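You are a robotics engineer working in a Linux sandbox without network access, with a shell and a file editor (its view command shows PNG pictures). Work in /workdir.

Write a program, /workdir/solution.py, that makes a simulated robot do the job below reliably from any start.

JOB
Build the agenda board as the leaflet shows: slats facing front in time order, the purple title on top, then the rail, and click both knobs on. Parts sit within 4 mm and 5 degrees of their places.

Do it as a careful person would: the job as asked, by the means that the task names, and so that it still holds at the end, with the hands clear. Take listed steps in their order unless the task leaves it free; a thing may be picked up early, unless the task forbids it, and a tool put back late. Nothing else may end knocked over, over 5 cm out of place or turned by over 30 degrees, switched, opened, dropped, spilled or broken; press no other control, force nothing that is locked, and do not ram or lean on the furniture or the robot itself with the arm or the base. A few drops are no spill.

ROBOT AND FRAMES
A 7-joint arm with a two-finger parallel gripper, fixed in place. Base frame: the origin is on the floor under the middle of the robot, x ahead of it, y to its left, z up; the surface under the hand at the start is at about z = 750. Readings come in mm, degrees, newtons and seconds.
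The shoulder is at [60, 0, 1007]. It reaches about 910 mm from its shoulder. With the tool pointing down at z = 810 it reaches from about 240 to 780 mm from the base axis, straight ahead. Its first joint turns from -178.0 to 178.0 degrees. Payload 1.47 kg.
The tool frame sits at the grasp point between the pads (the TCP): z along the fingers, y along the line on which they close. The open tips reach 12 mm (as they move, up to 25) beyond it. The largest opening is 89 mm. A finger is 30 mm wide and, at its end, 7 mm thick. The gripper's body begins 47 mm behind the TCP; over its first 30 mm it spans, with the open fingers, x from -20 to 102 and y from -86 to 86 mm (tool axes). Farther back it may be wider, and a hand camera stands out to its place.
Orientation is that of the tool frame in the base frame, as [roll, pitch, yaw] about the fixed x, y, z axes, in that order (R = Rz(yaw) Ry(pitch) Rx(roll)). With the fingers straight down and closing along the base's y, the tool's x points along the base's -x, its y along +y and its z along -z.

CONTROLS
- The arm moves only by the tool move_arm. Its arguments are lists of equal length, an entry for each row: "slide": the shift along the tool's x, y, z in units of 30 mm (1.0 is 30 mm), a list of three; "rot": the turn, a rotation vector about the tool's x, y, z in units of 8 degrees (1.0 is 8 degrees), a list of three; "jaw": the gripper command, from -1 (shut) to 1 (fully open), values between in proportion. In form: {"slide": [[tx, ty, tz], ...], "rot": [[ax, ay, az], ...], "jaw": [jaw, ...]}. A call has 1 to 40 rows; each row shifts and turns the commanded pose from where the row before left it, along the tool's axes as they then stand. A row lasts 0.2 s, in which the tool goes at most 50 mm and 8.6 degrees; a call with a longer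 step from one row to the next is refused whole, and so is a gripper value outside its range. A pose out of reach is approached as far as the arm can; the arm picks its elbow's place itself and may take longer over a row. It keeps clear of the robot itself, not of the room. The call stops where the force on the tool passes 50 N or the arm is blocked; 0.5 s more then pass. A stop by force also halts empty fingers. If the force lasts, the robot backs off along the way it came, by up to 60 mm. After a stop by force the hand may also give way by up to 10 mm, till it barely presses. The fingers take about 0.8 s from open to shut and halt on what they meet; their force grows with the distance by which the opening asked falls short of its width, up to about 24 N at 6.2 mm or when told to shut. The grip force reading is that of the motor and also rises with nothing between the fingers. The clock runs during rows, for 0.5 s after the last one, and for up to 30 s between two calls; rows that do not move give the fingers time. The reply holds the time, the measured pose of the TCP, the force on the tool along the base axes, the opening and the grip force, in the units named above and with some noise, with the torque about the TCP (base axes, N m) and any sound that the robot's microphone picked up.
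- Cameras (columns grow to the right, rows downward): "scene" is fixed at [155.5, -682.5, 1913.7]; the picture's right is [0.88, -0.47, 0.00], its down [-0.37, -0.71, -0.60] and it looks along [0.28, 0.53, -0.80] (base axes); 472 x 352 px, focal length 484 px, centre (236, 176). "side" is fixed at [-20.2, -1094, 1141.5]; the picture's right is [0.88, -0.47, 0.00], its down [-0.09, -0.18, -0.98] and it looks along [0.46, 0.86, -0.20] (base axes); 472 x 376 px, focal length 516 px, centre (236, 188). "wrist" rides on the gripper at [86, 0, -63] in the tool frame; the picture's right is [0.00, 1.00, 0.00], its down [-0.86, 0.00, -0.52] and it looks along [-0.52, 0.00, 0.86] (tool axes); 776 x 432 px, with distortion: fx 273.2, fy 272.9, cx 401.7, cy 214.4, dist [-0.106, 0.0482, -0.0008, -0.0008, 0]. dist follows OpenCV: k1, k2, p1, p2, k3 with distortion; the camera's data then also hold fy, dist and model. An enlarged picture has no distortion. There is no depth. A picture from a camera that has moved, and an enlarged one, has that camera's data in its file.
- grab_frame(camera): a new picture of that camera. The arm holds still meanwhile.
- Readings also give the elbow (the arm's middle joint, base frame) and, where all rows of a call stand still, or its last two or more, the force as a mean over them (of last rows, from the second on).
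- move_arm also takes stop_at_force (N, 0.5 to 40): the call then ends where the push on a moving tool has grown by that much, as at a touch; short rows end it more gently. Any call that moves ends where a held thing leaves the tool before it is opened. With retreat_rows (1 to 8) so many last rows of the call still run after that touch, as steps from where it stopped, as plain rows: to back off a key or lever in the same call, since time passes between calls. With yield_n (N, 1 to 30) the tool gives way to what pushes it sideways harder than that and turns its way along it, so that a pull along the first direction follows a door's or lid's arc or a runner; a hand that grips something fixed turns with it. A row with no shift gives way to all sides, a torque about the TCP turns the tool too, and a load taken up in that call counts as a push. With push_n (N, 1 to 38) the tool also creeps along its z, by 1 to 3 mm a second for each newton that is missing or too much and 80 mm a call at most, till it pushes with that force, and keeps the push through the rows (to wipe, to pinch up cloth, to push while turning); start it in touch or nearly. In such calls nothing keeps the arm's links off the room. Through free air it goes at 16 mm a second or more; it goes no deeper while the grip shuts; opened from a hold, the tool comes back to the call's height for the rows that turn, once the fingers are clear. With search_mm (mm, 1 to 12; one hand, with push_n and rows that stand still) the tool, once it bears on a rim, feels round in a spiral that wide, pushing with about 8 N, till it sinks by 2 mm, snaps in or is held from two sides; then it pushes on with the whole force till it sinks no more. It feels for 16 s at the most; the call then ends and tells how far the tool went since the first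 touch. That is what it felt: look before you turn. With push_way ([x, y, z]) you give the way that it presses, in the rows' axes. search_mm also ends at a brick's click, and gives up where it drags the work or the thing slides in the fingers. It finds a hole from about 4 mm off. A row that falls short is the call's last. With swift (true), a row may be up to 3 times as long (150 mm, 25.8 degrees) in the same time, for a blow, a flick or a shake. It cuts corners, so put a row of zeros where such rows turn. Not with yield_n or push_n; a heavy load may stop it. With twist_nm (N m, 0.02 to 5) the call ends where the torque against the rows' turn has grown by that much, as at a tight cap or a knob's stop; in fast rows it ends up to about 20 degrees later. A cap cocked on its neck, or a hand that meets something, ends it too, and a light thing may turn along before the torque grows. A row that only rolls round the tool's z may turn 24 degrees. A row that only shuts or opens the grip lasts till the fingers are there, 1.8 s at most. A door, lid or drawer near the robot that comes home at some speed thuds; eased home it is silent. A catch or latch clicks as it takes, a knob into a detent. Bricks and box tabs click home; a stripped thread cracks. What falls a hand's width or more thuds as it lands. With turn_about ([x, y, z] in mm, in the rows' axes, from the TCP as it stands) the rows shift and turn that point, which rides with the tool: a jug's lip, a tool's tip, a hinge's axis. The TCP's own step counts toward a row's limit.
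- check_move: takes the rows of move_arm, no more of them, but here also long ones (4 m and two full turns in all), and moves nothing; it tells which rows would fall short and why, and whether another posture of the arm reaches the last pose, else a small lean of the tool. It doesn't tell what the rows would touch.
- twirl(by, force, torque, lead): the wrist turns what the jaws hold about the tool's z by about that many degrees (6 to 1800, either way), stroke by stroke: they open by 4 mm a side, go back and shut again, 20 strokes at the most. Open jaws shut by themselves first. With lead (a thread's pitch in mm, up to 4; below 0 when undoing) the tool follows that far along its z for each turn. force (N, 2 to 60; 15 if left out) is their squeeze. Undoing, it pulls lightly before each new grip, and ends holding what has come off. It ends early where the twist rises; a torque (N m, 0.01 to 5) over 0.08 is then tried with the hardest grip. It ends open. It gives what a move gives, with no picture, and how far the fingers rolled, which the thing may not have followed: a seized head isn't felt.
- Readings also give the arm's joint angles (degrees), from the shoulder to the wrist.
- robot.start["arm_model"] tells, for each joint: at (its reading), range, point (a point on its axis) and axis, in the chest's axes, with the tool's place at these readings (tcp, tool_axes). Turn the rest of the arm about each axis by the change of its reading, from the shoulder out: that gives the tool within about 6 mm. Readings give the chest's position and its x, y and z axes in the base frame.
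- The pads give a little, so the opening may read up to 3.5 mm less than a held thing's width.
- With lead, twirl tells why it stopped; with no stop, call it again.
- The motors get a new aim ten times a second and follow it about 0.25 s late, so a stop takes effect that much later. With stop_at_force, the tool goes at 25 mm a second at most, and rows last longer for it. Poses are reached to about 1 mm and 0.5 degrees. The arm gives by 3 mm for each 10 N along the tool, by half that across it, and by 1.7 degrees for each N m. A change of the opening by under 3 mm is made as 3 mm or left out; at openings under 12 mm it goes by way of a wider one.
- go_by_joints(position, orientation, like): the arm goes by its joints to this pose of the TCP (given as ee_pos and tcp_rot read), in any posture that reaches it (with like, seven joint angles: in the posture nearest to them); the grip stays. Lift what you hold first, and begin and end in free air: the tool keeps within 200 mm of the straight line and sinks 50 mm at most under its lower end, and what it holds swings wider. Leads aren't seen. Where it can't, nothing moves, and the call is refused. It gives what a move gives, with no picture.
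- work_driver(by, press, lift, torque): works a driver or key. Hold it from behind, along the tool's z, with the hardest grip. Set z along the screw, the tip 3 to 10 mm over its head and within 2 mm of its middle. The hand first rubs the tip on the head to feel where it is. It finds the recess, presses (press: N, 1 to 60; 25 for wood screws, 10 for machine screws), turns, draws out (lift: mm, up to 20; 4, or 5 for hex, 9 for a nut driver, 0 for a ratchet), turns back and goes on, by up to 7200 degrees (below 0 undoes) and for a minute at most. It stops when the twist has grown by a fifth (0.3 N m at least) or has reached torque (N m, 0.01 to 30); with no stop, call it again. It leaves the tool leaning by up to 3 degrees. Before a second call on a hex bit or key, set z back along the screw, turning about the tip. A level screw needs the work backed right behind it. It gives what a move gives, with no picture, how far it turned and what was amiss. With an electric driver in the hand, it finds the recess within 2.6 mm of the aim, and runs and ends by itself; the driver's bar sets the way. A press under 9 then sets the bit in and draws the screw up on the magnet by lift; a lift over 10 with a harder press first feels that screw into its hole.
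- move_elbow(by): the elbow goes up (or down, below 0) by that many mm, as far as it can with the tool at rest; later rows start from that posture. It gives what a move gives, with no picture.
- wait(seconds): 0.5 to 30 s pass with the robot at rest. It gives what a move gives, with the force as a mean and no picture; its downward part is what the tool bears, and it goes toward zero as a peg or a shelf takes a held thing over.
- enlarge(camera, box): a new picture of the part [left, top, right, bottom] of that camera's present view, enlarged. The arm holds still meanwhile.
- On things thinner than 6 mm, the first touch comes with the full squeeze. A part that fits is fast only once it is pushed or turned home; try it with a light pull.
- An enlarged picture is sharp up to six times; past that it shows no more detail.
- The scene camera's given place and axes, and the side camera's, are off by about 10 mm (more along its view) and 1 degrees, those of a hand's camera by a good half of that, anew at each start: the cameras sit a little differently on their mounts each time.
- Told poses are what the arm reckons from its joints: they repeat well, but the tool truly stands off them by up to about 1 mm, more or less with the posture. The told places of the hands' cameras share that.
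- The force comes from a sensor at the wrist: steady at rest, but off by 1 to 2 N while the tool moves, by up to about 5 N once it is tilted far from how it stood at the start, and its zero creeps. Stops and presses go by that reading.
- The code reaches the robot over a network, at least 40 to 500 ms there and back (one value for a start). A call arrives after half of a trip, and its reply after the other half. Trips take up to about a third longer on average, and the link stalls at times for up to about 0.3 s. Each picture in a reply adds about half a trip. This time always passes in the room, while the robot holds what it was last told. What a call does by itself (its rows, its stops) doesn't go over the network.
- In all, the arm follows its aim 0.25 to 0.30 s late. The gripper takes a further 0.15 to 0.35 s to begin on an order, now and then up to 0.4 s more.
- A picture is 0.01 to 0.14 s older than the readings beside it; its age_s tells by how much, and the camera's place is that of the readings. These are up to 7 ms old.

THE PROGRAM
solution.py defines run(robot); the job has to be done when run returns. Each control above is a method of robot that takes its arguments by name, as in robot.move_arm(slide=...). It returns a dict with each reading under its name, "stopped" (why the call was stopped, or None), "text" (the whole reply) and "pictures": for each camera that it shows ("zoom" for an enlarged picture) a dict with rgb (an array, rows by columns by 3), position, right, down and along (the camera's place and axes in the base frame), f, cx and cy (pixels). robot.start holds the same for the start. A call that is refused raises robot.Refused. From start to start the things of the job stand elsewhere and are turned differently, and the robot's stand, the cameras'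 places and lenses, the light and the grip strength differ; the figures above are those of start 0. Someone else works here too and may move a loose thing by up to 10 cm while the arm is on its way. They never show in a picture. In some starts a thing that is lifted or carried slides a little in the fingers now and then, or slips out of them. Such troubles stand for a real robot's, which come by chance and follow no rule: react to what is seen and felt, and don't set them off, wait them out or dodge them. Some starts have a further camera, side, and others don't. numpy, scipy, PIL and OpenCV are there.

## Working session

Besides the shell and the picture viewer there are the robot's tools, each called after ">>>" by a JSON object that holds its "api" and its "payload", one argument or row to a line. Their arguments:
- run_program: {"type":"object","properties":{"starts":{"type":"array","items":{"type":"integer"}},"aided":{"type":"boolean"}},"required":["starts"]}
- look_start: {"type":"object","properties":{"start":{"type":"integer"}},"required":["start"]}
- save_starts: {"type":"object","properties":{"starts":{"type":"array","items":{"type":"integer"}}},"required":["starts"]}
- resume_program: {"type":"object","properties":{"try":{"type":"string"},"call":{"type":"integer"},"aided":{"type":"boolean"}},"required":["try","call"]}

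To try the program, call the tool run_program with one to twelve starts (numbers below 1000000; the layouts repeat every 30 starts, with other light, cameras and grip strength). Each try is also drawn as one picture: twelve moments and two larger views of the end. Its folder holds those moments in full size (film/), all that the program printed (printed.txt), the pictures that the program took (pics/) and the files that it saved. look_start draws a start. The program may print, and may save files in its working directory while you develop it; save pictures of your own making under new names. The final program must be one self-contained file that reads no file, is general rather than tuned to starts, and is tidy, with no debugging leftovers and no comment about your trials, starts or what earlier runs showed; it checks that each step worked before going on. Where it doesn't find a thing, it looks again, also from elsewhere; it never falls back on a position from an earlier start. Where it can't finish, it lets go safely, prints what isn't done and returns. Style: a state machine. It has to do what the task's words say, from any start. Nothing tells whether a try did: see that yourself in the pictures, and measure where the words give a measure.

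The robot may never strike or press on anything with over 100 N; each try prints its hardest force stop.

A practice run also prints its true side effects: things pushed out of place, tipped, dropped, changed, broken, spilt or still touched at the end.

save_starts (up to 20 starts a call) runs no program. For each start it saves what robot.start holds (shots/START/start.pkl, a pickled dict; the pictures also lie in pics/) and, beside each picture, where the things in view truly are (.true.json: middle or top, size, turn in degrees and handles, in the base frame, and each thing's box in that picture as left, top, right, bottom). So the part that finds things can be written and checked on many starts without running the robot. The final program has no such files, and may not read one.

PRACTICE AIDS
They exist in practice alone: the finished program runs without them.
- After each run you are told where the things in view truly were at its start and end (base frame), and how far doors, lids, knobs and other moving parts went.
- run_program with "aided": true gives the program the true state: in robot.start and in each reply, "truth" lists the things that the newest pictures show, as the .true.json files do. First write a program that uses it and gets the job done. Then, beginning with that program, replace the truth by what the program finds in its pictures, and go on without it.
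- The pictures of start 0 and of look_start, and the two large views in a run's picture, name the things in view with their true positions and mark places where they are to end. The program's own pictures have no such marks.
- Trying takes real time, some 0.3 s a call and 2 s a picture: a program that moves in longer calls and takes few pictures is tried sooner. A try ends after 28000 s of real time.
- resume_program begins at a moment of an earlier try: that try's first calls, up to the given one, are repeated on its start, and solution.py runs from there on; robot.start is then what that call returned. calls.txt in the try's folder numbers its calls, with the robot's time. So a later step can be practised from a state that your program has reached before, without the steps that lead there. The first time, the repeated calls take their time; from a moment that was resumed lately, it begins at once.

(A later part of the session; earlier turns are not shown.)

```bash
cd /workdir; cat src/g_builder.py | head -420
```

```text
# ------------------------------------------------------------------------------- builder

class State(enum.Enum):
    SURVEY = enum.auto()
    STUDY = enum.auto()
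    FIND = enum.auto()
    PLAN = enum.auto()
    DRAG = enum.auto()
    PICK = enum.auto()
    GAUGE = enum.auto()
    CARRY = enum.auto()
    INSERT = enum.auto()
    RELEASE = enum.auto()
    CHECK = enum.auto()
    SET_DOWN = enum.auto()
    RECOVER = enum.auto()
    FINISH = enum.auto()
    DONE = enum.auto()


@dataclass(eq=False)
class Step:
    name: str
    seat: np.ndarray        # where the part belongs, in the plinth's frame
    done: bool = False

    @property
    def rise(self):
        """The height above the seat from which the part is put in."""
        top = PLINTH_HEIGHT if self.name == "post" else POST_TOP + PIN_HEIGHT
        return top + 9 - self.seat[2, 3]


@dataclass(eq=False)
class Move:
    """One part's way in one grasp."""
    grasp: Grasp
    source: np.ndarray
    direct: bool            # false where the part is only set down to be grasped anew
    clutter: np.ndarray     # boxes for what stands around the source
    place: np.ndarray = None


def leaflet_steps(plinth):
    """The steps in the leaflet's order; of two like parts the farther one comes first."""
    seats = sorted(POST_SEATS, key=lambda seat: -norm((plinth @ seat)[:3, 3] - SHOULDER))
    return [*[Step("post", seat) for seat in seats],
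            *[Step(name, level(z=PLINTH_HEIGHT + k * SLAT_HEIGHT)) for k, name in enumerate(SLAT_HUES)],
            Step("rail", level(z=POST_TOP)),
            *[Step("knob", seat @ level(PIN_X, 0, POST_HEIGHT + RAIL_HEIGHT)) for seat in seats]]


TABLE_BOX = box((0, 1400), (-1000, 1000), (TABLE - 100, TABLE - 4))
LOW_THINGS = raised(TABLE_BOX, 34)
EYE_HEIGHT, SURVEY_HEIGHT, FARTHEST = 1135.0, 1260.0, 900.0
SURVEY_EYES = [((470, -210), (470, 290)), ((560, -330), (400, 30), (560, 400)),
               ((620, -100), (380, -300), (620, 220), (330, 420))]
STUDY_VIEWS = [((0, -190), 40), ((150, 0), -100), ((0, 190), -40), ((-150, 0), 100)]
NEUTRAL = aimed((450, 50, 1150), 0, 20)
PATIENCE = 10


class Builder:
    """The state machine. Each state is a method that returns the next state."""

    def __init__(self, robot):
        self.arm = Arm(robot)
        self.steps = leaflet_steps(np.eye(4))
        self.plan_view = self.plinth = None
        self.plinth_seen = False
        self.table_edge = np.inf
        self.leads = {name: [] for name in KINDS}      # where parts are thought to be
        self.loose = {name: [] for name in KINDS}      # measured poses of parts yet to be used
        self.left_at = {}                              # where the hand last let go of a part
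        self.astray = set()                            # parts that may lie anywhere, in any way
        self.prints = {}                               # each slat's print as seen upright
        self.move = None
        self.held = None                               # the part's pose in the tool frame
        self.clear_height = 0.0                        # where the last descent began
        self.spread = np.zeros(2)                      # how the posts' tops stand apart beyond plan
        self.surveys = self.setbacks = 0
        self.troubled = None
        self.failures = []                             # tool poses of this step's failed grasps

    def run(self):
        state = State.SURVEY
        while state is not State.DONE:
            try:
                state = getattr(self, state.name.lower())()
            except (Trouble, self.arm.robot.Refused) as trouble:
                print(f"{state.name}: {trouble}")
                self.troubled, self.setbacks = state, self.setbacks + 1
                state = State.RECOVER if self.setbacks < PATIENCE + 3 else State.FINISH

    # What is known

    @property
    def step(self):
        return next((step for step in self.steps if not step.done), None)

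    @property
    def kind(self):
        return KINDS[self.step.name]

    @property
    def seat(self):
        return self.plinth @ self.step.seat

    @property
    def front(self):
        return bearing(-self.plinth[:3, 1])

    def offset(self, at):
        """How far the corners of the step's part at that pose are from where they belong."""
        corners = self.kind.shape.corners
        return min(norm(mapped(at @ level(yaw=turn) - self.seat, corners), axis=1).max()
                   for turn in self.kind.symmetries)

    def needed(self, name):
        return sum(step.name == name and not step.done for step in self.steps)

    def built(self, plinth):
        """The boxes of the parts that are in place."""
        return np.concatenate([NOTHING, *[plinth @ step.seat @ KINDS[step.name].shape.boxes
                                          for step in self.steps if step.done]])

    def things(self, besides=None):
        """The boxes of the board and of the free posts, but for the part at `besides`."""
        if self.plinth is None:
            return NOTHING
        standing = [(KINDS[step.name].shape, self.plinth @ step.seat) for step in self.steps if step.done]
        free = self.needed("post") - (self.held is not None)
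        standing += [(POST, at) for at in (self.loose["post"] + self.leads["post"])[:max(free, 0)]]
        return np.concatenate([self.plinth @ PLINTH.boxes, *[
            at @ shape.boxes for shape, at in standing
            if besides is None or difference(at, besides)[0] > 6]])

    def obstacles(self, floor=TABLE_BOX, besides=None):
        wall = box((0, 1400), (min(self.table_edge + 15, 1000), 1400), (0, 2000))
        return np.concatenate([[floor, wall], self.things(besides)])

    def travel(self, goal, avoid=NOTHING):
        load = NOTHING if self.held is None else self.held @ self.kind.shape.boxes
        clutter = NOTHING if self.move is None else self.move.clutter
        self.arm.travel(goal, np.concatenate([self.obstacles(LOW_THINGS), clutter, avoid]), load)

    # Looking

    def view(self, eye, target, turn=0.0):
        """The tool pose for that view, moved away from the wall where it comes too near."""
        tool = self.arm.overlook(eye, target, turn)
        body = body_boxes(tool[None], finger_boxes(FULL_OPENING))[0]
        leftmost = (body[:, 1, 3] + np.abs(body[:, 1, :3]).sum(axis=1)).max()
        return level(y=min(0.0, self.table_edge - 15 - leftmost)) @ tool

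    def look_at(self, shape, at, margin, way, slant=1.0):
        """A close picture of the shape from a place with a free view, if possible toward `way`;
        after a look in vain, from beside that."""
        if self.troubled is State.FIND:
            way += (0, 25, -25)[self.setbacks % 3]
        points, middle = mapped(at, shape.points[::5]), mapped(at, shape.middle)
        distance = slant * (120 if shape is SLAT else 80)
        eyes = [middle + distance * toward(way + turn) + (EYE_HEIGHT - middle[2]) * UP
                for turn in (0, 35, -35, 70, -70, 110, -110)]
        others = self.things(besides=at)
        hidden = [behind(others, eye, points).mean() + 0.04 * k for k, eye in enumerate(eyes)]
        self.arm.set_opening(FULL_OPENING)
        self.travel(self.view(eyes[np.argmin(hidden)], middle))
        return self.arm.close_picture(mapped(at, shape.corners), margin)

    def tones_of(self, look):
        """The function that makes things of that look stand out in a picture, if there is one."""
        if look in ("dark", *SLAT_HUES):
            return lambda picture: look_of(picture.rgb, self.plan_view.colour, look)
        return None

    def coloured(self, picture, at, others):
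        """Whether the step's part at that pose stands out by its colour, if it is a slat."""
        return self.kind is not SLATS or Sight(picture, SLAT, at, others).contrast(
            inv(picture.camera) @ at, self.tones_of(self.step.name)(picture)) > 0.3

    def measure(self, picture, guess, span=(4, 4, 3), turns=(0,)):
        """The exact pose of the step's part near `guess`; None if it doesn't show."""
        kind, others = self.kind, self.things(besides=guess)
        along, sideways, spin = np.minimum(span, kind.doubt)
        at, support = max((locate([picture], kind.shape, guess @ level(yaw=turn),
                                  (along, sideways, 0, 0, 0, spin), (along, sideways, 0.7, 0.2, 0.2, spin),
                                  others, kind.shape.centre(guess), self.tones_of(self.step.name))
                           for turn in turns), key=lambda result: result[1])
        return at if support > kind.proof and self.coloured(picture, at, others) else None

    def examine(self, lead):
        """Looks closely at a lead; the exact pose of the part there, or None."""
        kind = self.kind
        if kind is not SLATS:
            picture = self.look_at(kind.shape, lead, 35, azimuth(lead[:3, 3]) + 180)
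            return self.measure(picture, lead, kind.doubt, (0, 180) if kind is POSTS else (0,))
        first = None
        for _ in range(2):
            picture = self.look_at(SLAT, lead, 45, bearing(-lead[:3, 1]))
            at = self.measure(picture, lead, kind.doubt)
            if at is None:
                break
            if lettering([picture], at) > 0:
                self.prints[self.step.name] = print_pattern(picture, at)
                return at
            first, lead = at if first is None else first, at @ level(yaw=180)
        return first

    def search(self, lead):
        """Looks at a lead from two sides; the pose of the part there however it lies, or None."""
        kind, shape, tones = self.kind, self.kind.shape, self.tones_of(self.step.name)
        centre = shape.centre(lead)
        board = np.concatenate([self.plinth @ PLINTH.boxes, self.built(self.plinth)])
        pictures = [self.look_at(shape, lead, 50, bearing(side * centre[:3, 1]), 2.8 if kind is KNOBS else 1)
                    for side in (1, -1)]
        ground = raised(centre, shape.heights(lead)[0] - centre[2, 3])
        guesses = [(lead, np.minimum(kind.stances[0][1], 4)),
                   *[(ground @ stance, sigma) for stance, sigma in kind.stances]]
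        best, least = None, kind.proof + 0.1
        for at, sigma in guesses:
            if difference(shape.centre(at), centre)[0] < 30:
                for span in (np.multiply(sigma, (1, 1, 1, 0, 1, 1)), np.minimum(sigma, (3, 3, 3, 20, 2, 2))):
                    at, _ = locate(pictures, shape, at, span, sigma, board, shape.centre(at), tones)
                support = self.support_in(pictures, at, board)
                if support > least and shape.heights(at)[0] > TABLE - 4:
                    best, least = at, support
        return self.right_way_round(best, pictures) if kind is SLATS and best is not None else best

    def support_in(self, pictures, at, others):
        """How well the pictures that have it in view confirm the step's part at that pose. Each
        is fitted on its own, since views from far apart disagree a little."""
        shape = self.kind.shape
        views = [view for view in pictures if view.covered(mapped(at, shape.points), others).mean() < 0.5]
        if not any(self.coloured(view, at, others) for view in views):
            return 0.0
        return np.mean([locate([view], shape, at, (1, 1, 0, 0, 0, 0), (1, 1, 0.5, 0, 0, 0), others,
                               shape.centre(at))[1] for view in views])

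    def right_way_round(self, at, pictures):
        """Of the four poses in which a slat fills the same space, the one that agrees best with
        its print and with the way its ends pointed before."""
        before = self.left_at.get(self.step.name, np.zeros((4, 4)))[:3, 0]
        known = self.prints.get(self.step.name, 0.0)

        def agreement(way):
            likeness = max(0.5, *[(print_pattern(picture, way) * known).sum() for picture in pictures])
            return 4 * lettering(pictures, way) + 10 * likeness + way[:3, 0] @ before + 0.3 * way[2, 2]

        turns = (np.zeros(3), *180 * np.eye(3))
        return max((at @ pose(SLAT.middle, turn) @ pose(-SLAT.middle) for turn in turns), key=agreement)

    def measure_spread(self):
        """Measures the posts' tops, which may lean apart by more than the rail's holes allow."""
        picture = self.look_at(SLAT, raised(self.plinth, POST_TOP - SLAT_HEIGHT), 17, self.front)
        posts = [self.plinth @ seat for seat in POST_SEATS]
        fits = [locate([picture], POST, post, (4, 4, 0, 0, 0, 0), (3, 3, 0, 0.1, 0.1, 0.5),
                       self.things(besides=post), raised(post, POST_HEIGHT)) for post in posts]
        if min(support for _, support in fits) > 0.5:
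            right, left = [mapped(at - post, (0, 0, POST_HEIGHT)) for (at, _), post in zip(fits, posts)]
            self.spread = (right - left) @ self.plinth[:3, :2]

    # The part in the hand

    def between_pads(self):
        """The tool's frame without the grasp's tilt: x along the part, toward the camera."""
        return self.arm.tool @ pitched(-self.move.grasp.tilt)

    def in_front(self, at, depth=np.inf):
        """Points of the step's part at that pose on the camera's side of the fingers, from the
        farthest one to `depth` mm nearer."""
        points = mapped(inv(self.between_pads()) @ at, self.kind.shape.points)
        points = points[points[:, 0] > min(-14, points[:, 0].max() - 14)]
        reach = norm(points, axis=1)
        return mapped(self.between_pads(), points[reach > reach.max() - depth])

    def measure_held(self, also=np.zeros((0, 3)), others=()):
        """Measures how the part sits in the hand: snugly as before, slid and tipped, or as the
        grasp was planned. Returns the picture of its far end, which takes in the points `also`."""
        arm, kind, name = self.arm, self.kind, self.step.name
        expected, pivot = arm.tool @ self.held, self.between_pads()
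        pictures = [arm.close_picture(np.vstack([self.in_front(expected, 26), also]), 7)]
        if kind in (POSTS, RAILS):
            pictures.append(arm.close_picture(self.in_front(expected), 10))

        def fit(guess, span, sigma):
            return locate(pictures, kind.shape, guess, span, sigma, others, pivot, self.tones_of(name))

        forward, sink, tip = kind.play
        snug = (1.2, 1.2, 0, 0, min(tip, 1.2), 0), (1, 1, forward / 10, 0.2, tip / 6, 0.3)
        at, support = fit(expected, *snug)
        unmoved = difference(at @ inv(expected) @ pivot, pivot)[0] < 1.9
        if support < 0.8 or not unmoved:
            rival = max(fit(expected, (forward, 1.2, sink, 0, tip, 0), (forward / 2, 1, 8, 0.2, tip / 2, 0.3)),
                        fit(arm.tool @ inv(self.move.grasp.frame), *snug), key=lambda result: result[1])
            if rival[1] > support + 0.12 * unmoved:
                at, support = rival
        if support < 0.45:
            raise Trouble(f"the {name} doesn't show in the hand")
        self.held = inv(arm.tool) @ at
        return pictures[0]

    def barely_held(self):
        """Whether the part has slid so far that the fingers have little left of it."""
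        grip = self.move.grasp
        return (grip.stance @ (inv(self.held) - grip.frame))[2, 3] > max(grip.hover - 23, 4)

    def slipped_out(self):
        return self.held is not None and self.arm.width < self.move.grasp.width / 2 - 1

    def underside(self):
        return mapped(self.arm.tool @ self.held, self.kind.shape.corners)[:, 2].min()

    def keep_height(self, underside):
        """Rises by as much as the held part has sunk below that height."""
        sunk = underside - self.underside()
        if sunk > 3:
            self.arm.rise_to(self.arm.aim[2, 3] + sunk)

    # Finding the things

    def survey(self):
        """Takes wide pictures of the whole table, from other places each time."""
        pictures = []
        self.arm.set_opening(FULL_OPENING)
        for x, y in SURVEY_EYES[self.surveys % len(SURVEY_EYES)]:
            view = self.view(np.array([x, y, SURVEY_HEIGHT]), np.array([x + 110.0, y, TABLE]))
            if not (self.surveys or pictures):
                self.arm.unfold(view)
            self.travel(view)
            pictures.append(self.arm.wide_picture())
        self.plan_view = Survey(pictures, self.built(self.plinth))
        self.table_edge = max(self.plan_view.edge, self.table_edge if self.surveys else 0.0)
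        self.surveys += 1
        if not self.plinth_seen:
            return State.STUDY
        self.spot_parts()
        return State.FIND

    def spotted(self, look, z, *patch):
        """The best few patches of that look that the arm can get to."""
        return [at for at in self.plan_view.spot(look, TABLE + z, *patch)
                if norm(at[:2, 3]) < FARTHEST][:3 + (look == "black")]

    def usual_leads(self, name):
        """Poses of the part as it is laid out, beside the plinth."""
        if name == "post":
            leads = [block @ level(yaw=turn) @ level(-BLOCK_SOCKET_X, 0, HOLDER_FLOOR)
                     for block in self.spotted("wood", 30, 110, 60, 6, 12) for turn in (0, 180)]
        elif name == "rail":
            leads = [raised(at, REST_HEIGHT) for at in self.spotted("metal", 22, 248, 22, 5, 10)]
        elif name == "knob":
            leads = self.spotted("black", 15, 17, 17, 12, 14)
        else:
            leads = [raised(at, HOLDER_FLOOR) @ level(yaw=180 * (at[:2, 1] @ at[:2, 3] < 0))
                     for at in self.spotted(name, 27, 200, 6, 9, 10)]
        return [at for at in leads if (np.abs((inv(self.plinth) @ at)[:2, 3]) > PLINTH.high[:2]).any()]

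    def stray_leads(self, name):
        """Poses in which the part may have come to rest after a fall."""
        near = self.left_at.get(name, self.plinth)
        if name == "post":
            leads = [*self.spotted("metal", POST_HEIGHT, 12, 12, 12, 14, near),
                     *[at @ LYING_POSTS[0] for at in self.spotted("metal", 20, 200, 20, 5, 10, near)]]
        elif name == "rail":
            leads = [raised(at, REST_HEIGHT) for at in self.spotted("metal", 14, 248, 22, 8, 10, near)]
        elif name == "knob":
            leads = self.spotted("black", 15, 17, 17, 12, 14, near)
        else:
            leads = [*[raised(at, 17) for at in self.spotted(name, 18, 200, 14, 22, 10, near)],
                     raised(self.plinth, POST_TOP)]
        return [at for at in leads if difference(at, near)[0] < 600]

    def spot_parts(self):
        """Takes leads for the parts that are still needed from the newest survey."""
        for name in filter(self.needed, KINDS):
            known = [self.left_at[name]] if name in self.left_at else []
            strays = self.stray_leads(name) if name in self.astray else []
            self.leads[name], self.loose[name] = known + self.loose[name] + strays + self.usual_leads(name), []

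    def circle_plinth(self, guess):
        """Pictures from all sides with the plinth's pose in each, as far as they show it."""
        pictures, sightings = [], []
        for side, turn in STUDY_VIEWS:
            eye = mapped(guess, (*side, EYE_HEIGHT + 10 - TABLE))
            self.travel(self.view(eye, guess[:3, 3], turn))
            span, spin = (28, 4) if sightings else (42, 20)
            picture = self.arm.close_picture(mapped(guess, PLINTH.corners), span + 7)
            at, support = locate([picture], PLINTH, guess, (span, span, 16, 0, 0, spin),
                                 (20, 20, 12, 1, 1, 12), self.built(guess), tones=self.tones_of("dark"))
            if support < 0.6:
                break
            pictures, sightings = pictures + [picture], sightings + [at]
            guess = mean_level(sightings)
        return pictures, sightings

    def study(self):
        """Measures the plinth, tells its front by the lettering, and calibrates the camera."""
        begun = self.steps[0].done
        for guess in [self.plinth] * begun + self.spotted("dark", 22, 270, 110, 6, 14):
            pictures, sightings = self.circle_plinth(guess)
            if len(pictures) == len(STUDY_VIEWS):
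                mount, plinth, support = calibrate(pictures, sightings, self.built(sightings[0]))
                if support > 0.7:
                    break
        else:
            raise Trouble("the plinth was not found")
        self.arm.mount = mount
        for picture in pictures + self.plan_view.pictures:
            picture.camera = picture.told @ mount
        ways = [plinth, plinth @ level(yaw=180)]
        if begun:
            self.plinth = max(ways, key=lambda way: way[:3, 0] @ self.plinth[:3, 0])
        else:
            self.plinth = max(ways, key=lambda way: max(
                print_contrast(picture, way, 80, PLINTH.high[1], (4, 16)) for picture in pictures))
            self.steps = leaflet_steps(self.plinth)
        self.plinth_seen = True
```

```bash
cd /workdir; sed -n '420,840p' src/g_builder.py
```

```text
        self.plinth_seen = True
        self.plan_view = Survey(self.plan_view.pictures, self.built(self.plinth))
        self.spot_parts()
        return State.FIND

    def find(self):
        """Measures the next part; of the posts both, since either may go first."""
        if self.arm.twisted:
            self.travel(NEUTRAL)
            self.arm.unfold(NEUTRAL)
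        if self.kind is RAILS:
            self.measure_spread()
        name = self.step.name
        leads, loose = self.leads[name], self.loose[name]
        used = [self.plinth @ step.seat for step in self.steps if step.done and step.name == name]
        while leads and len(loose) < (self.needed(name) if name == "post" else 1):
            at = self.search(leads[0]) if name in self.astray else self.examine(leads[0])
            leads.pop(0)
            if at is not None and all(difference(at, other)[0] > 15 for other in loose + used):
                if self.kind is not KNOBS and self.offset(at) < 6:
                    return self.next_step()
                loose.append(at)
        if not loose:
            if self.troubled is State.FIND:
                self.astray.add(name)
            raise Trouble(f"the {name} was not found")
        return State.PLAN

    # Moving a part

    def placing(self, grip, besides=None):
        """The part's pose in its place that suits the grasp best, and the strain there."""
        return easiest(self.kind, grip, self.seat, self.step.rise, self.obstacles(besides=besides))

    def prospects(self, besides=None):
        """Each grasp with the cost of bringing the part into its place from it, the cheapest
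        first, and with whether that is done without grasping anew."""
        kind = self.kind
        costs = [self.placing(grip, besides)[1] for grip in kind.grasps]
        detour = REGRASP_COST + min(grip.cost + cost for grip, cost in zip(kind.grasps, costs))
        return sorted(((grip.cost + min(cost, detour), grip, cost < detour) for grip, cost
                       in itertools.zip_longest(kind.grasps + kind.fetching, costs, fillvalue=np.inf)),
                      key=lambda prospect: prospect[0])

    def clutter_around(self, at):
        """Boxes for what stands around the step's part, unless a holder gives it room."""
        if self.kind is not KNOBS and self.step.name not in self.astray:
            return NOTHING
        view = Survey([*self.plan_view.pictures, self.arm.wide_picture()], self.built(self.plinth))
        return view.clutter(mapped(at, self.kind.shape.points[::3]))

    def best_move(self, at, prospects, clutter=NOTHING, least=np.inf):
        """The least cost of taking the step's part from that pose, and the move; None for the
        move if none costs less than `least`."""
        kind, obstacles, best = self.kind, self.obstacles(besides=at), None
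        for onward, grip, direct in prospects:
            if onward + 0.5 < least:
                source, cost = easiest(kind, grip, grip.tipped(at), kind.lift, obstacles, clutter,
                                       self.failures)
                if onward + cost < least:
                    least = onward + cost
                    best = Move(grip, source @ inv(grip.tipped(UPRIGHT)), direct, clutter)
        return least, best

    def plan(self):
        """Chooses the part and the grasp, and whether it has to be grasped anew on the way."""
        _, self.move = min((self.best_move(at, self.prospects(at), self.clutter_around(at))
                            for at in self.loose[self.step.name]), key=lambda option: option[0])
        return State.DRAG if self.move is None else State.PICK

    def best_drag(self, at):
        """The tool pose that touches the part's top, and the shift after which it is best grasped.
        A rail that stands on its edge is drawn crosswise, so that it falls flat."""
        shape, prospects, clutter = self.kind.shape, self.prospects(at), self.clutter_around(at)
        obstacles, centre = self.obstacles(besides=at), shape.centre(at)
        length = (shape.high - shape.low).max()
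        tops = mapped(raised(centre, shape.heights(at)[1] - centre[2, 3]),
                      [(share * length, 0, 0) for share in (0, 0.35, -0.35) if abs(share) * length < 100])
        tools = [aimed((0, 0, 0), heading, tilt) for heading in range(0, 360, 30) for tilt in (-20, 5, 25, 45)]
        touches = [pose(top - lowest_tip(tool)) @ tool for top in tops for tool in tools]
        touches = [touch for touch in touches if strain(touch[None], 0, obstacles) < np.inf]
        options, angles, after = [(np.inf, None, None)], range(0, 360, 30), at
        if self.kind is RAILS and at[2, 2] < 0.7:
            angles = bearing(at[:3, 0]) + np.array([60, 90, 120, 240, 270, 300])
            after = raised(centre, shape.heights(at)[0] - centre[2, 3])
        for distance, angle in itertools.product((60, 120), angles):
            way = np.array([pose(share * distance * toward(angle)) for share in (0, 0.25, 0.5, 0.75, 1)])
            swept = way[1:, None] @ at @ shape.boxes
            if gaps(swept, obstacles).min() > 0 and self.plan_view.clearance((way @ centre)[-1:, :3, 3]) > 5:
                cost = (self.best_move(way[-1] @ after, prospects, clutter)[0] + distance / 30
                        - gaps(swept, clutter, 5.0).min())
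                options += [(cost + strain(way @ touch, 0, obstacles, clutter), touch, way[-1])
                            for touch in touches if cost < np.inf]
        return min(options, key=lambda option: option[0])[1:]

    def drag(self):
        """Draws a part that no grasp gets at into the open, with the shut fingertips on its top."""
        arm, name = self.arm, self.step.name
        at, self.loose[name] = self.loose[name][0], []
        touch, shift = self.best_drag(at)
        if touch is None:
            raise Trouble(f"the {name} or its place is out of reach")
        arm.set_opening(0)
        self.travel(raised(touch, 30))
        self.clear_height = arm.aim[2, 3]
        if arm.slide(raised(touch, -20), step=3, stop_at_force=3):
            raise Trouble(f"the {name} is no longer there")
        pressed = raised(arm.aim, -1.5)
        arm.slide(pressed, shift @ pressed, step=5, stop_at_force=15)
        arm.rise_to(self.clear_height)
        self.left_at[name] = shift @ at
        self.leads[name][:0] = [shift @ at, at]
        self.astray.add(name)
        self.setbacks += 1
        return self.next_try()

    def pick(self):
        """Makes sure from close by that the part is still there, grips it and lifts it."""
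        arm, kind, name, move, grip = self.arm, self.kind, self.step.name, self.move, self.move.grasp
        goal, hand = grip.tipped(move.source) @ grip.frame, [*HAND_BODY, *finger_boxes(grip.opening)]
        lift = max(headroom(goal @ hand, move.clutter, kind.lift),
                   headroom(move.source @ kind.shape.boxes, self.things(besides=move.source), kind.lift))
        arm.set_opening(grip.opening)
        if arm.elbow_drift > 20 and gaps(arm_boxes(goal[None]), self.things(), 60.0)[0] < 60:
            arm.unfold(arm.aim)
        self.travel(within_reach(withdrawn(goal, max(grip.hover, lift))), move.source @ kind.shape.boxes)
        self.clear_height = arm.aim[2, 3]
        source = self.measure(arm.close_picture(self.in_front(move.source), 10), move.source)
        if source is None:
            raise Trouble(f"the {name} is no longer there")
        move.source, goal = source, grip.tipped(source) @ grip.frame
        unhindered = arm.slide(withdrawn(goal, grip.hover - 2), goal, step=5, stop_at_force=4)
        if difference(arm.tool, goal)[0] > (7 if unhindered else 3):
            raise Trouble(f"the hand did not get to the {name}")
        if grip.feel and not arm.slide(raised(goal, -grip.feel), step=1.5, stop_at_force=3):
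            arm.slide(raised(arm.aim, 1.5))
        arm.set_opening(0)
        if not grip.width - 3.5 < arm.width < grip.width + 1.5:
            raise Trouble(f"the fingers missed the {name}")
        error = inv(arm.tool) @ goal
        self.held = pose(error[:3, 3] * (1, 0, 1), turn_of(error) * (0, 1, 0)) @ inv(grip.frame)
        self.loose[name] = [at for at in self.loose[name] if difference(at, source)[0] > 12]
        if not arm.slide(raised(arm.aim, lift), step=5, stop_at_force=12) and not self.slipped_out():
            self.lower(source, beyond=0)
            self.let_go(source)
            raise Trouble(f"the {name} did not come free")
        return State.GAUGE

    def gauge(self):
        """Looks at the part in the hand, and lifts it further if it has slid down."""
        if self.slipped_out():
            raise Trouble(f"the {self.step.name} slipped out")
        underside = self.underside()
        self.measure_held()
        self.keep_height(underside)
        return State.CARRY if self.move.direct and not self.barely_held() else State.SET_DOWN

    def carry(self):
        """Takes the part to just above its place, a little aside so that the place shows."""
        move, grip = self.move, self.move.grasp
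        if max(difference(inv(self.held), grip.frame)) > 4:
            grip = replace(grip, frame=inv(self.held))
        move.place, cost = self.placing(grip)
        if cost == np.inf:
            move.direct = False
            return State.SET_DOWN
        goal = raised(move.place, self.step.rise) @ inv(self.held)
        heading, (forward, sideways, up) = heading_of(goal), self.kind.peek
        sideways *= np.sign(toward(heading + 90) @ (SHOULDER - goal[:3, 3]))
        shift = forward * toward(heading) + sideways * toward(heading + 90) + up * UP
        self.travel(within_reach(pose(shift) @ goal))
        self.clear_height = goal[2, 3]
        return State.INSERT

    def align(self):
        """Measures the held part and its place in one picture; returns the place."""
        arm, place, underside = self.arm, self.move.place, self.underside()
        ahead = place[:3, 3] + 20 * toward(heading_of(arm.tool))
        post = min((self.plinth @ seat for seat in POST_SEATS), key=lambda at: norm(at[:2, 3] - ahead[:2]))
        points = mapped(post, box_corners((-12, 12), (-9, 9), (POST_HEIGHT, POST.high[2])))
        landmarks = [(POST, post, 5)]
        if self.kind is POSTS:
            points = mapped(place, box_corners((-30, 30), (-56, 56), (12,)))
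            landmarks = [(PLINTH, self.plinth, 5)]
        elif self.kind is RAILS:
            midway = np.sign((inv(self.plinth) @ post)[0, 3]) * -self.spread / 2
            skew = np.degrees(self.spread[1] / (2 * HOLE_X))
            place = self.plinth @ level(*midway, 0, skew) @ inv(self.plinth) @ place
        elif self.kind is KNOBS:
            landmarks = [(RAIL, raised(self.plinth, POST_TOP), 5), (POST, post, 1.2)]
        picture = self.measure_held(points)
        if self.barely_held():
            raise Trouble(f"the {self.step.name} has slid in the fingers")
        middle, shift = points.mean(axis=0), np.eye(4)
        for shape, anchor, span in landmarks:
            others = [*arm.tool @ self.held @ self.kind.shape.boxes,
                      *shift @ (NOTHING if shape is PLINTH else self.things(besides=anchor))]
            at, support = locate([picture], shape, shift @ anchor, (span, span, 0, 0, 0, 0),
                                 (span, span, span / 7, 0.1, 0.1, span / 10), others, shift @ level(*middle))
            if support > 0.45:
                shift = pose(mapped(at @ inv(anchor), middle) - middle)
            elif shape is landmarks[0][0]:
                self.plinth_seen = self.troubled is not State.INSERT
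                raise Trouble("the board doesn't show where it was")
        self.keep_height(underside)
        return shift @ place

    def insert(self):
        """Puts the part into its place."""
        place = self.align()
        seated = self.thread_slat(place) if self.kind is SLATS else self.feel_in(place)
        if not seated:
            raise Trouble(f"the {self.step.name} stopped short of its place")
        if self.kind is KNOBS:
            self.click()
        return State.RELEASE

    def approach(self, *goals):
        if not self.arm.slide(*goals, step=5, stop_at_force=4):
            raise Trouble(f"the {self.step.name} was stopped above its place")

    def feel_in(self, place):
        """Lowers the part; if it stops on a rim, tries again a little to each side."""
        arm, above = self.arm, raised(place, self.step.rise - 5) @ inv(self.held)
        self.approach(raised(above, 5), above)
        arm.settle(above, self.held[:3, 3])
        above, aside = arm.aim, 2.2 if self.kind is KNOBS else 1.4
        for turn in (0, 180, 90, 270):
            if self.lower(place):
                return True
            if above[2, 3] - arm.tool[2, 3] > 11:
                return False
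            arm.slide(above, pose(aside * toward(heading_of(above) + turn)) @ above, step=5)
        return self.lower(place)

    def thread_slat(self, place):
        """Dips the end below the camera into its groove, pushes it home there to make room,
        then lets the other end in and lowers the slat."""
        arm = self.arm
        side = np.sign(place[:3, 0] @ toward(heading_of(arm.tool)))
        corner = level(side * SLAT.high[0])
        mouth = raised(place, POST_TOP + TABLE - place[2, 3]) @ corner
        start, dipped, home, flat, threaded = [
            mouth @ level(side * forward, 0, height) @ pitched(side * pitch) @ inv(self.held @ corner)
            for forward, height, pitch in ((-3, 4, 8), (-3, -6, 8), (0, -6, 8), (0.7, -9, 0), (0, -13, 0))]

        def glide(origin, *goals):
            return arm.slide(*arm.aim @ inv(origin) @ goals, step=2, stop_at_force=3.5)

        self.approach(start)
        arm.settle(start, (self.held @ corner)[:3, 3])
        if not glide(start, dipped):
            return False
        glide(dipped, home)
        return glide(home, flat, threaded) and self.lower(place)

    def lower(self, place, beyond=2.0):
        """Lowers the part until it rests; whether it has gone all the way down."""
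        arm, seated = self.arm, (place @ inv(self.held))[2, 3]
        for force, allowed in ((5, 2.5), (9, 7)):
            arm.slide(raised(arm.aim, seated - arm.tool[2, 3] - beyond), step=5, stop_at_force=force)
            if self.slipped_out():
                raise Trouble(f"the {self.step.name} slipped out")
            if arm.tool[2, 3] - seated < allowed:
                return True
        return False

    def click(self):
        """Presses the knob home, harder if no click is heard."""
        arm = self.arm
        arm.sounds = ""
        for force in (19, 32):
            if arm.slide(raised(arm.aim, -force - 3), step=2, stop_at_force=force):
                arm.slide(raised(arm.aim, arm.tool[2, 3] - arm.aim[2, 3]), step=4)
            if "snap" in arm.sounds:
                return
        raise Trouble("the knob did not click")

    def let_go(self, at, height=0.0):
        """Opens the fingers and takes them clear of the part, which is then thought to be at
        `at`, and up to that height at least."""
        arm, grip, name = self.arm, self.move.grasp, self.step.name
        arm.set_opening(grip.opening)
        self.held, self.left_at[name] = None, at
        self.leads[name].insert(0, at)
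        arm.leave(max(height, arm.aim[2, 3] + grip.hover, self.kind.shape.heights(at)[1] + 38))

    def release(self):
        """Lets go, once a picture shows that the part has not tipped in the fingers."""
        arm = self.arm
        if self.kind in (POSTS, RAILS):
            self.measure_held(others=self.things())
            if (arm.tool @ self.held)[2, 2] < np.cos(np.radians(3.5 if self.kind is POSTS else 2.0)):
                raise Trouble(f"the {self.step.name} has tipped on its way in")
        self.let_go(self.move.place, arm.aim[2, 3] + self.step.rise)
        return State.CHECK

    def check(self):
        """Looks at the board from the front: the part has to show in its place."""
        name = self.step.name
        sightings = (self.measure(self.look_at(self.kind.shape, self.seat, 15, self.front + turn), self.seat)
                     for turn in (0, 45, -45))
        at = next((at for at in sightings if at is not None), None)
        if at is None or (self.kind is not KNOBS and self.offset(at) > 4):
            self.astray.add(name)
            raise Trouble(f"the {name} doesn't show in its place")
        self.leads[name].pop(0)
        return self.next_step()

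    def next_step(self):
        self.left_at.pop(self.step.name, None)
        self.step.done = True
        self.setbacks, self.troubled, self.failures = 0, None, []
        return State.FINISH if self.step is None else State.FIND

    # Grasping anew

    def table_places(self, stance):
        """Poses of the held part in that stance on bare spots of the table, each with a cost."""
        grounds = np.array([level(x, y, TABLE, yaw) for x in range(380, 621, 40)
                            for y in range(-360, 361, 40) for yaw in range(0, 360, 30)])
        cube = box_corners((-1, 1), (-1, 1), (-1, 1))
        points = mapped(stance, np.vstack([self.kind.shape.points[::12],
                                           *[mapped(part, cube) for part in inv(self.held) @ HAND_BODY]]))
        outlines = np.array([mapped(ground, points[points[:, 2] < 45]) for ground in grounds])
        return [(200 / room + difference(ground, self.plinth)[0] / 300, ground @ stance)
                for ground, room in zip(grounds, self.plan_view.clearance(outlines).min(axis=1)) if room > 25]

    def best_resting_place(self):
        """The place from which the held part is best grasped anew: on the table, or for a slat
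        flat on the posts' tops, where the fingers get at its faces."""
        kind, held_by = self.kind, replace(self.move.grasp, frame=inv(self.held))
        obstacles, prospects = self.obstacles(), self.prospects()
        groups = [(self.table_places(stance), [prospect for prospect in prospects
                                               if np.allclose(prospect[1].stance, stance)])
                  for stance in np.unique([held_by.onto, held_by.stance], axis=0)]
        if kind is SLATS:
            groups.append(([(8.0, self.plinth @ level(0, 0, POST_TOP, yaw) @ stance)
                            for yaw in (0, 180) for stance in FLAT_SLATS], prospects))
        best, least = None, np.inf
        for places, onward in sorted(groups, key=lambda group: group[1][0][0]):
            for cost, place in sorted(places, key=lambda option: option[0]):
                if cost + onward[0][0] + 2.5 > least:
                    break
                place, strained = easiest(kind, replace(held_by, stance=place), place, kind.lift + 15, obstacles)
                if strained < np.inf:
                    further, move = self.best_move(place, onward, least=least - cost - strained)
                    if move is not None:
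                        best, least = place, cost + strained + further
        if best is None:
            raise Trouble(f"there is no place to lay the {self.step.name} down")
        return best

    def set_down(self):
        """Lays the part down to grasp it anew, or puts it back if it is still over where it was."""
        arm, place = self.arm, self.move.source
        beside_board = self.offset(place) > 60
        still_there = norm((arm.tool @ self.held - place)[:2, 3]) < 8 and (
            self.move.direct or self.barely_held())
        if not (beside_board and still_there):
            if not (beside_board and self.kind is RAILS):
                place = self.best_resting_place()
            self.travel(raised(place, self.kind.lift + 15) @ inv(self.held))
            with contextlib.suppress(Trouble):
                self.gauge()
        self.clear_height = arm.aim[2, 3]
        self.approach(raised(place, self.kind.lift) @ inv(self.held))
        if not self.lower(place, beyond=8):
            raise Trouble(f"the {self.step.name} can't be set down there")
        self.let_go(place)
        self.setbacks += 1
        return self.next_try()

    # When something goes wrong

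    def next_try(self, survey=False):
        if self.setbacks > PATIENCE:
            return State.FINISH
        name = self.step.name
        if survey or not (self.plinth_seen and self.leads[name] + self.loose[name]):
            return State.SURVEY
        self.leads[name][:0], self.loose[name] = self.loose[name], []
        return State.FIND

    def recover(self):
        """Draws the hand back and takes the step up again where that makes sense."""
        arm, move = self.arm, self.move
        if self.slipped_out():
            at_board = self.troubled in (State.INSERT, State.RELEASE)
            below = raised(arm.tool @ self.held, TABLE - self.underside())
            self.astray.add(self.step.name)
            self.let_go(move.place if at_board else below, self.clear_height)
            return State.CHECK if at_board and self.kind is not KNOBS else self.next_try(survey=True)
        if self.troubled in (State.PICK, State.GAUGE):
            self.failures.append(move.source @ move.grasp.frame)
        if self.held is None:
            arm.set_opening(max(arm.opening, 0 if move is None else move.grasp.opening))
            arm.leave(self.clear_height)
            return self.next_try()
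        arm.rise_to(self.clear_height)
        worth_retrying = self.plinth_seen and self.troubled is not State.GAUGE and self.setbacks % 3
        return State.GAUGE if worth_retrying else State.SET_DOWN

    def finish(self):
        """Leaves the hand empty and clear, and tells what is not done."""
        arm, missing = self.arm, [step.name for step in self.steps if not step.done]
        print("Not done: " + ", ".join(missing) if missing else "The agenda board is built.")
        with contextlib.suppress(arm.robot.Refused):
            if self.held is not None:
                arm.slide(raised(arm.aim, TABLE - self.underside()), step=5, stop_at_force=5)
                self.let_go(arm.tool @ self.held)
            arm.rise_to(TABLE + POST_TOP + 80)
        return State.DONE


def run(robot):
    Builder(robot).run()
```

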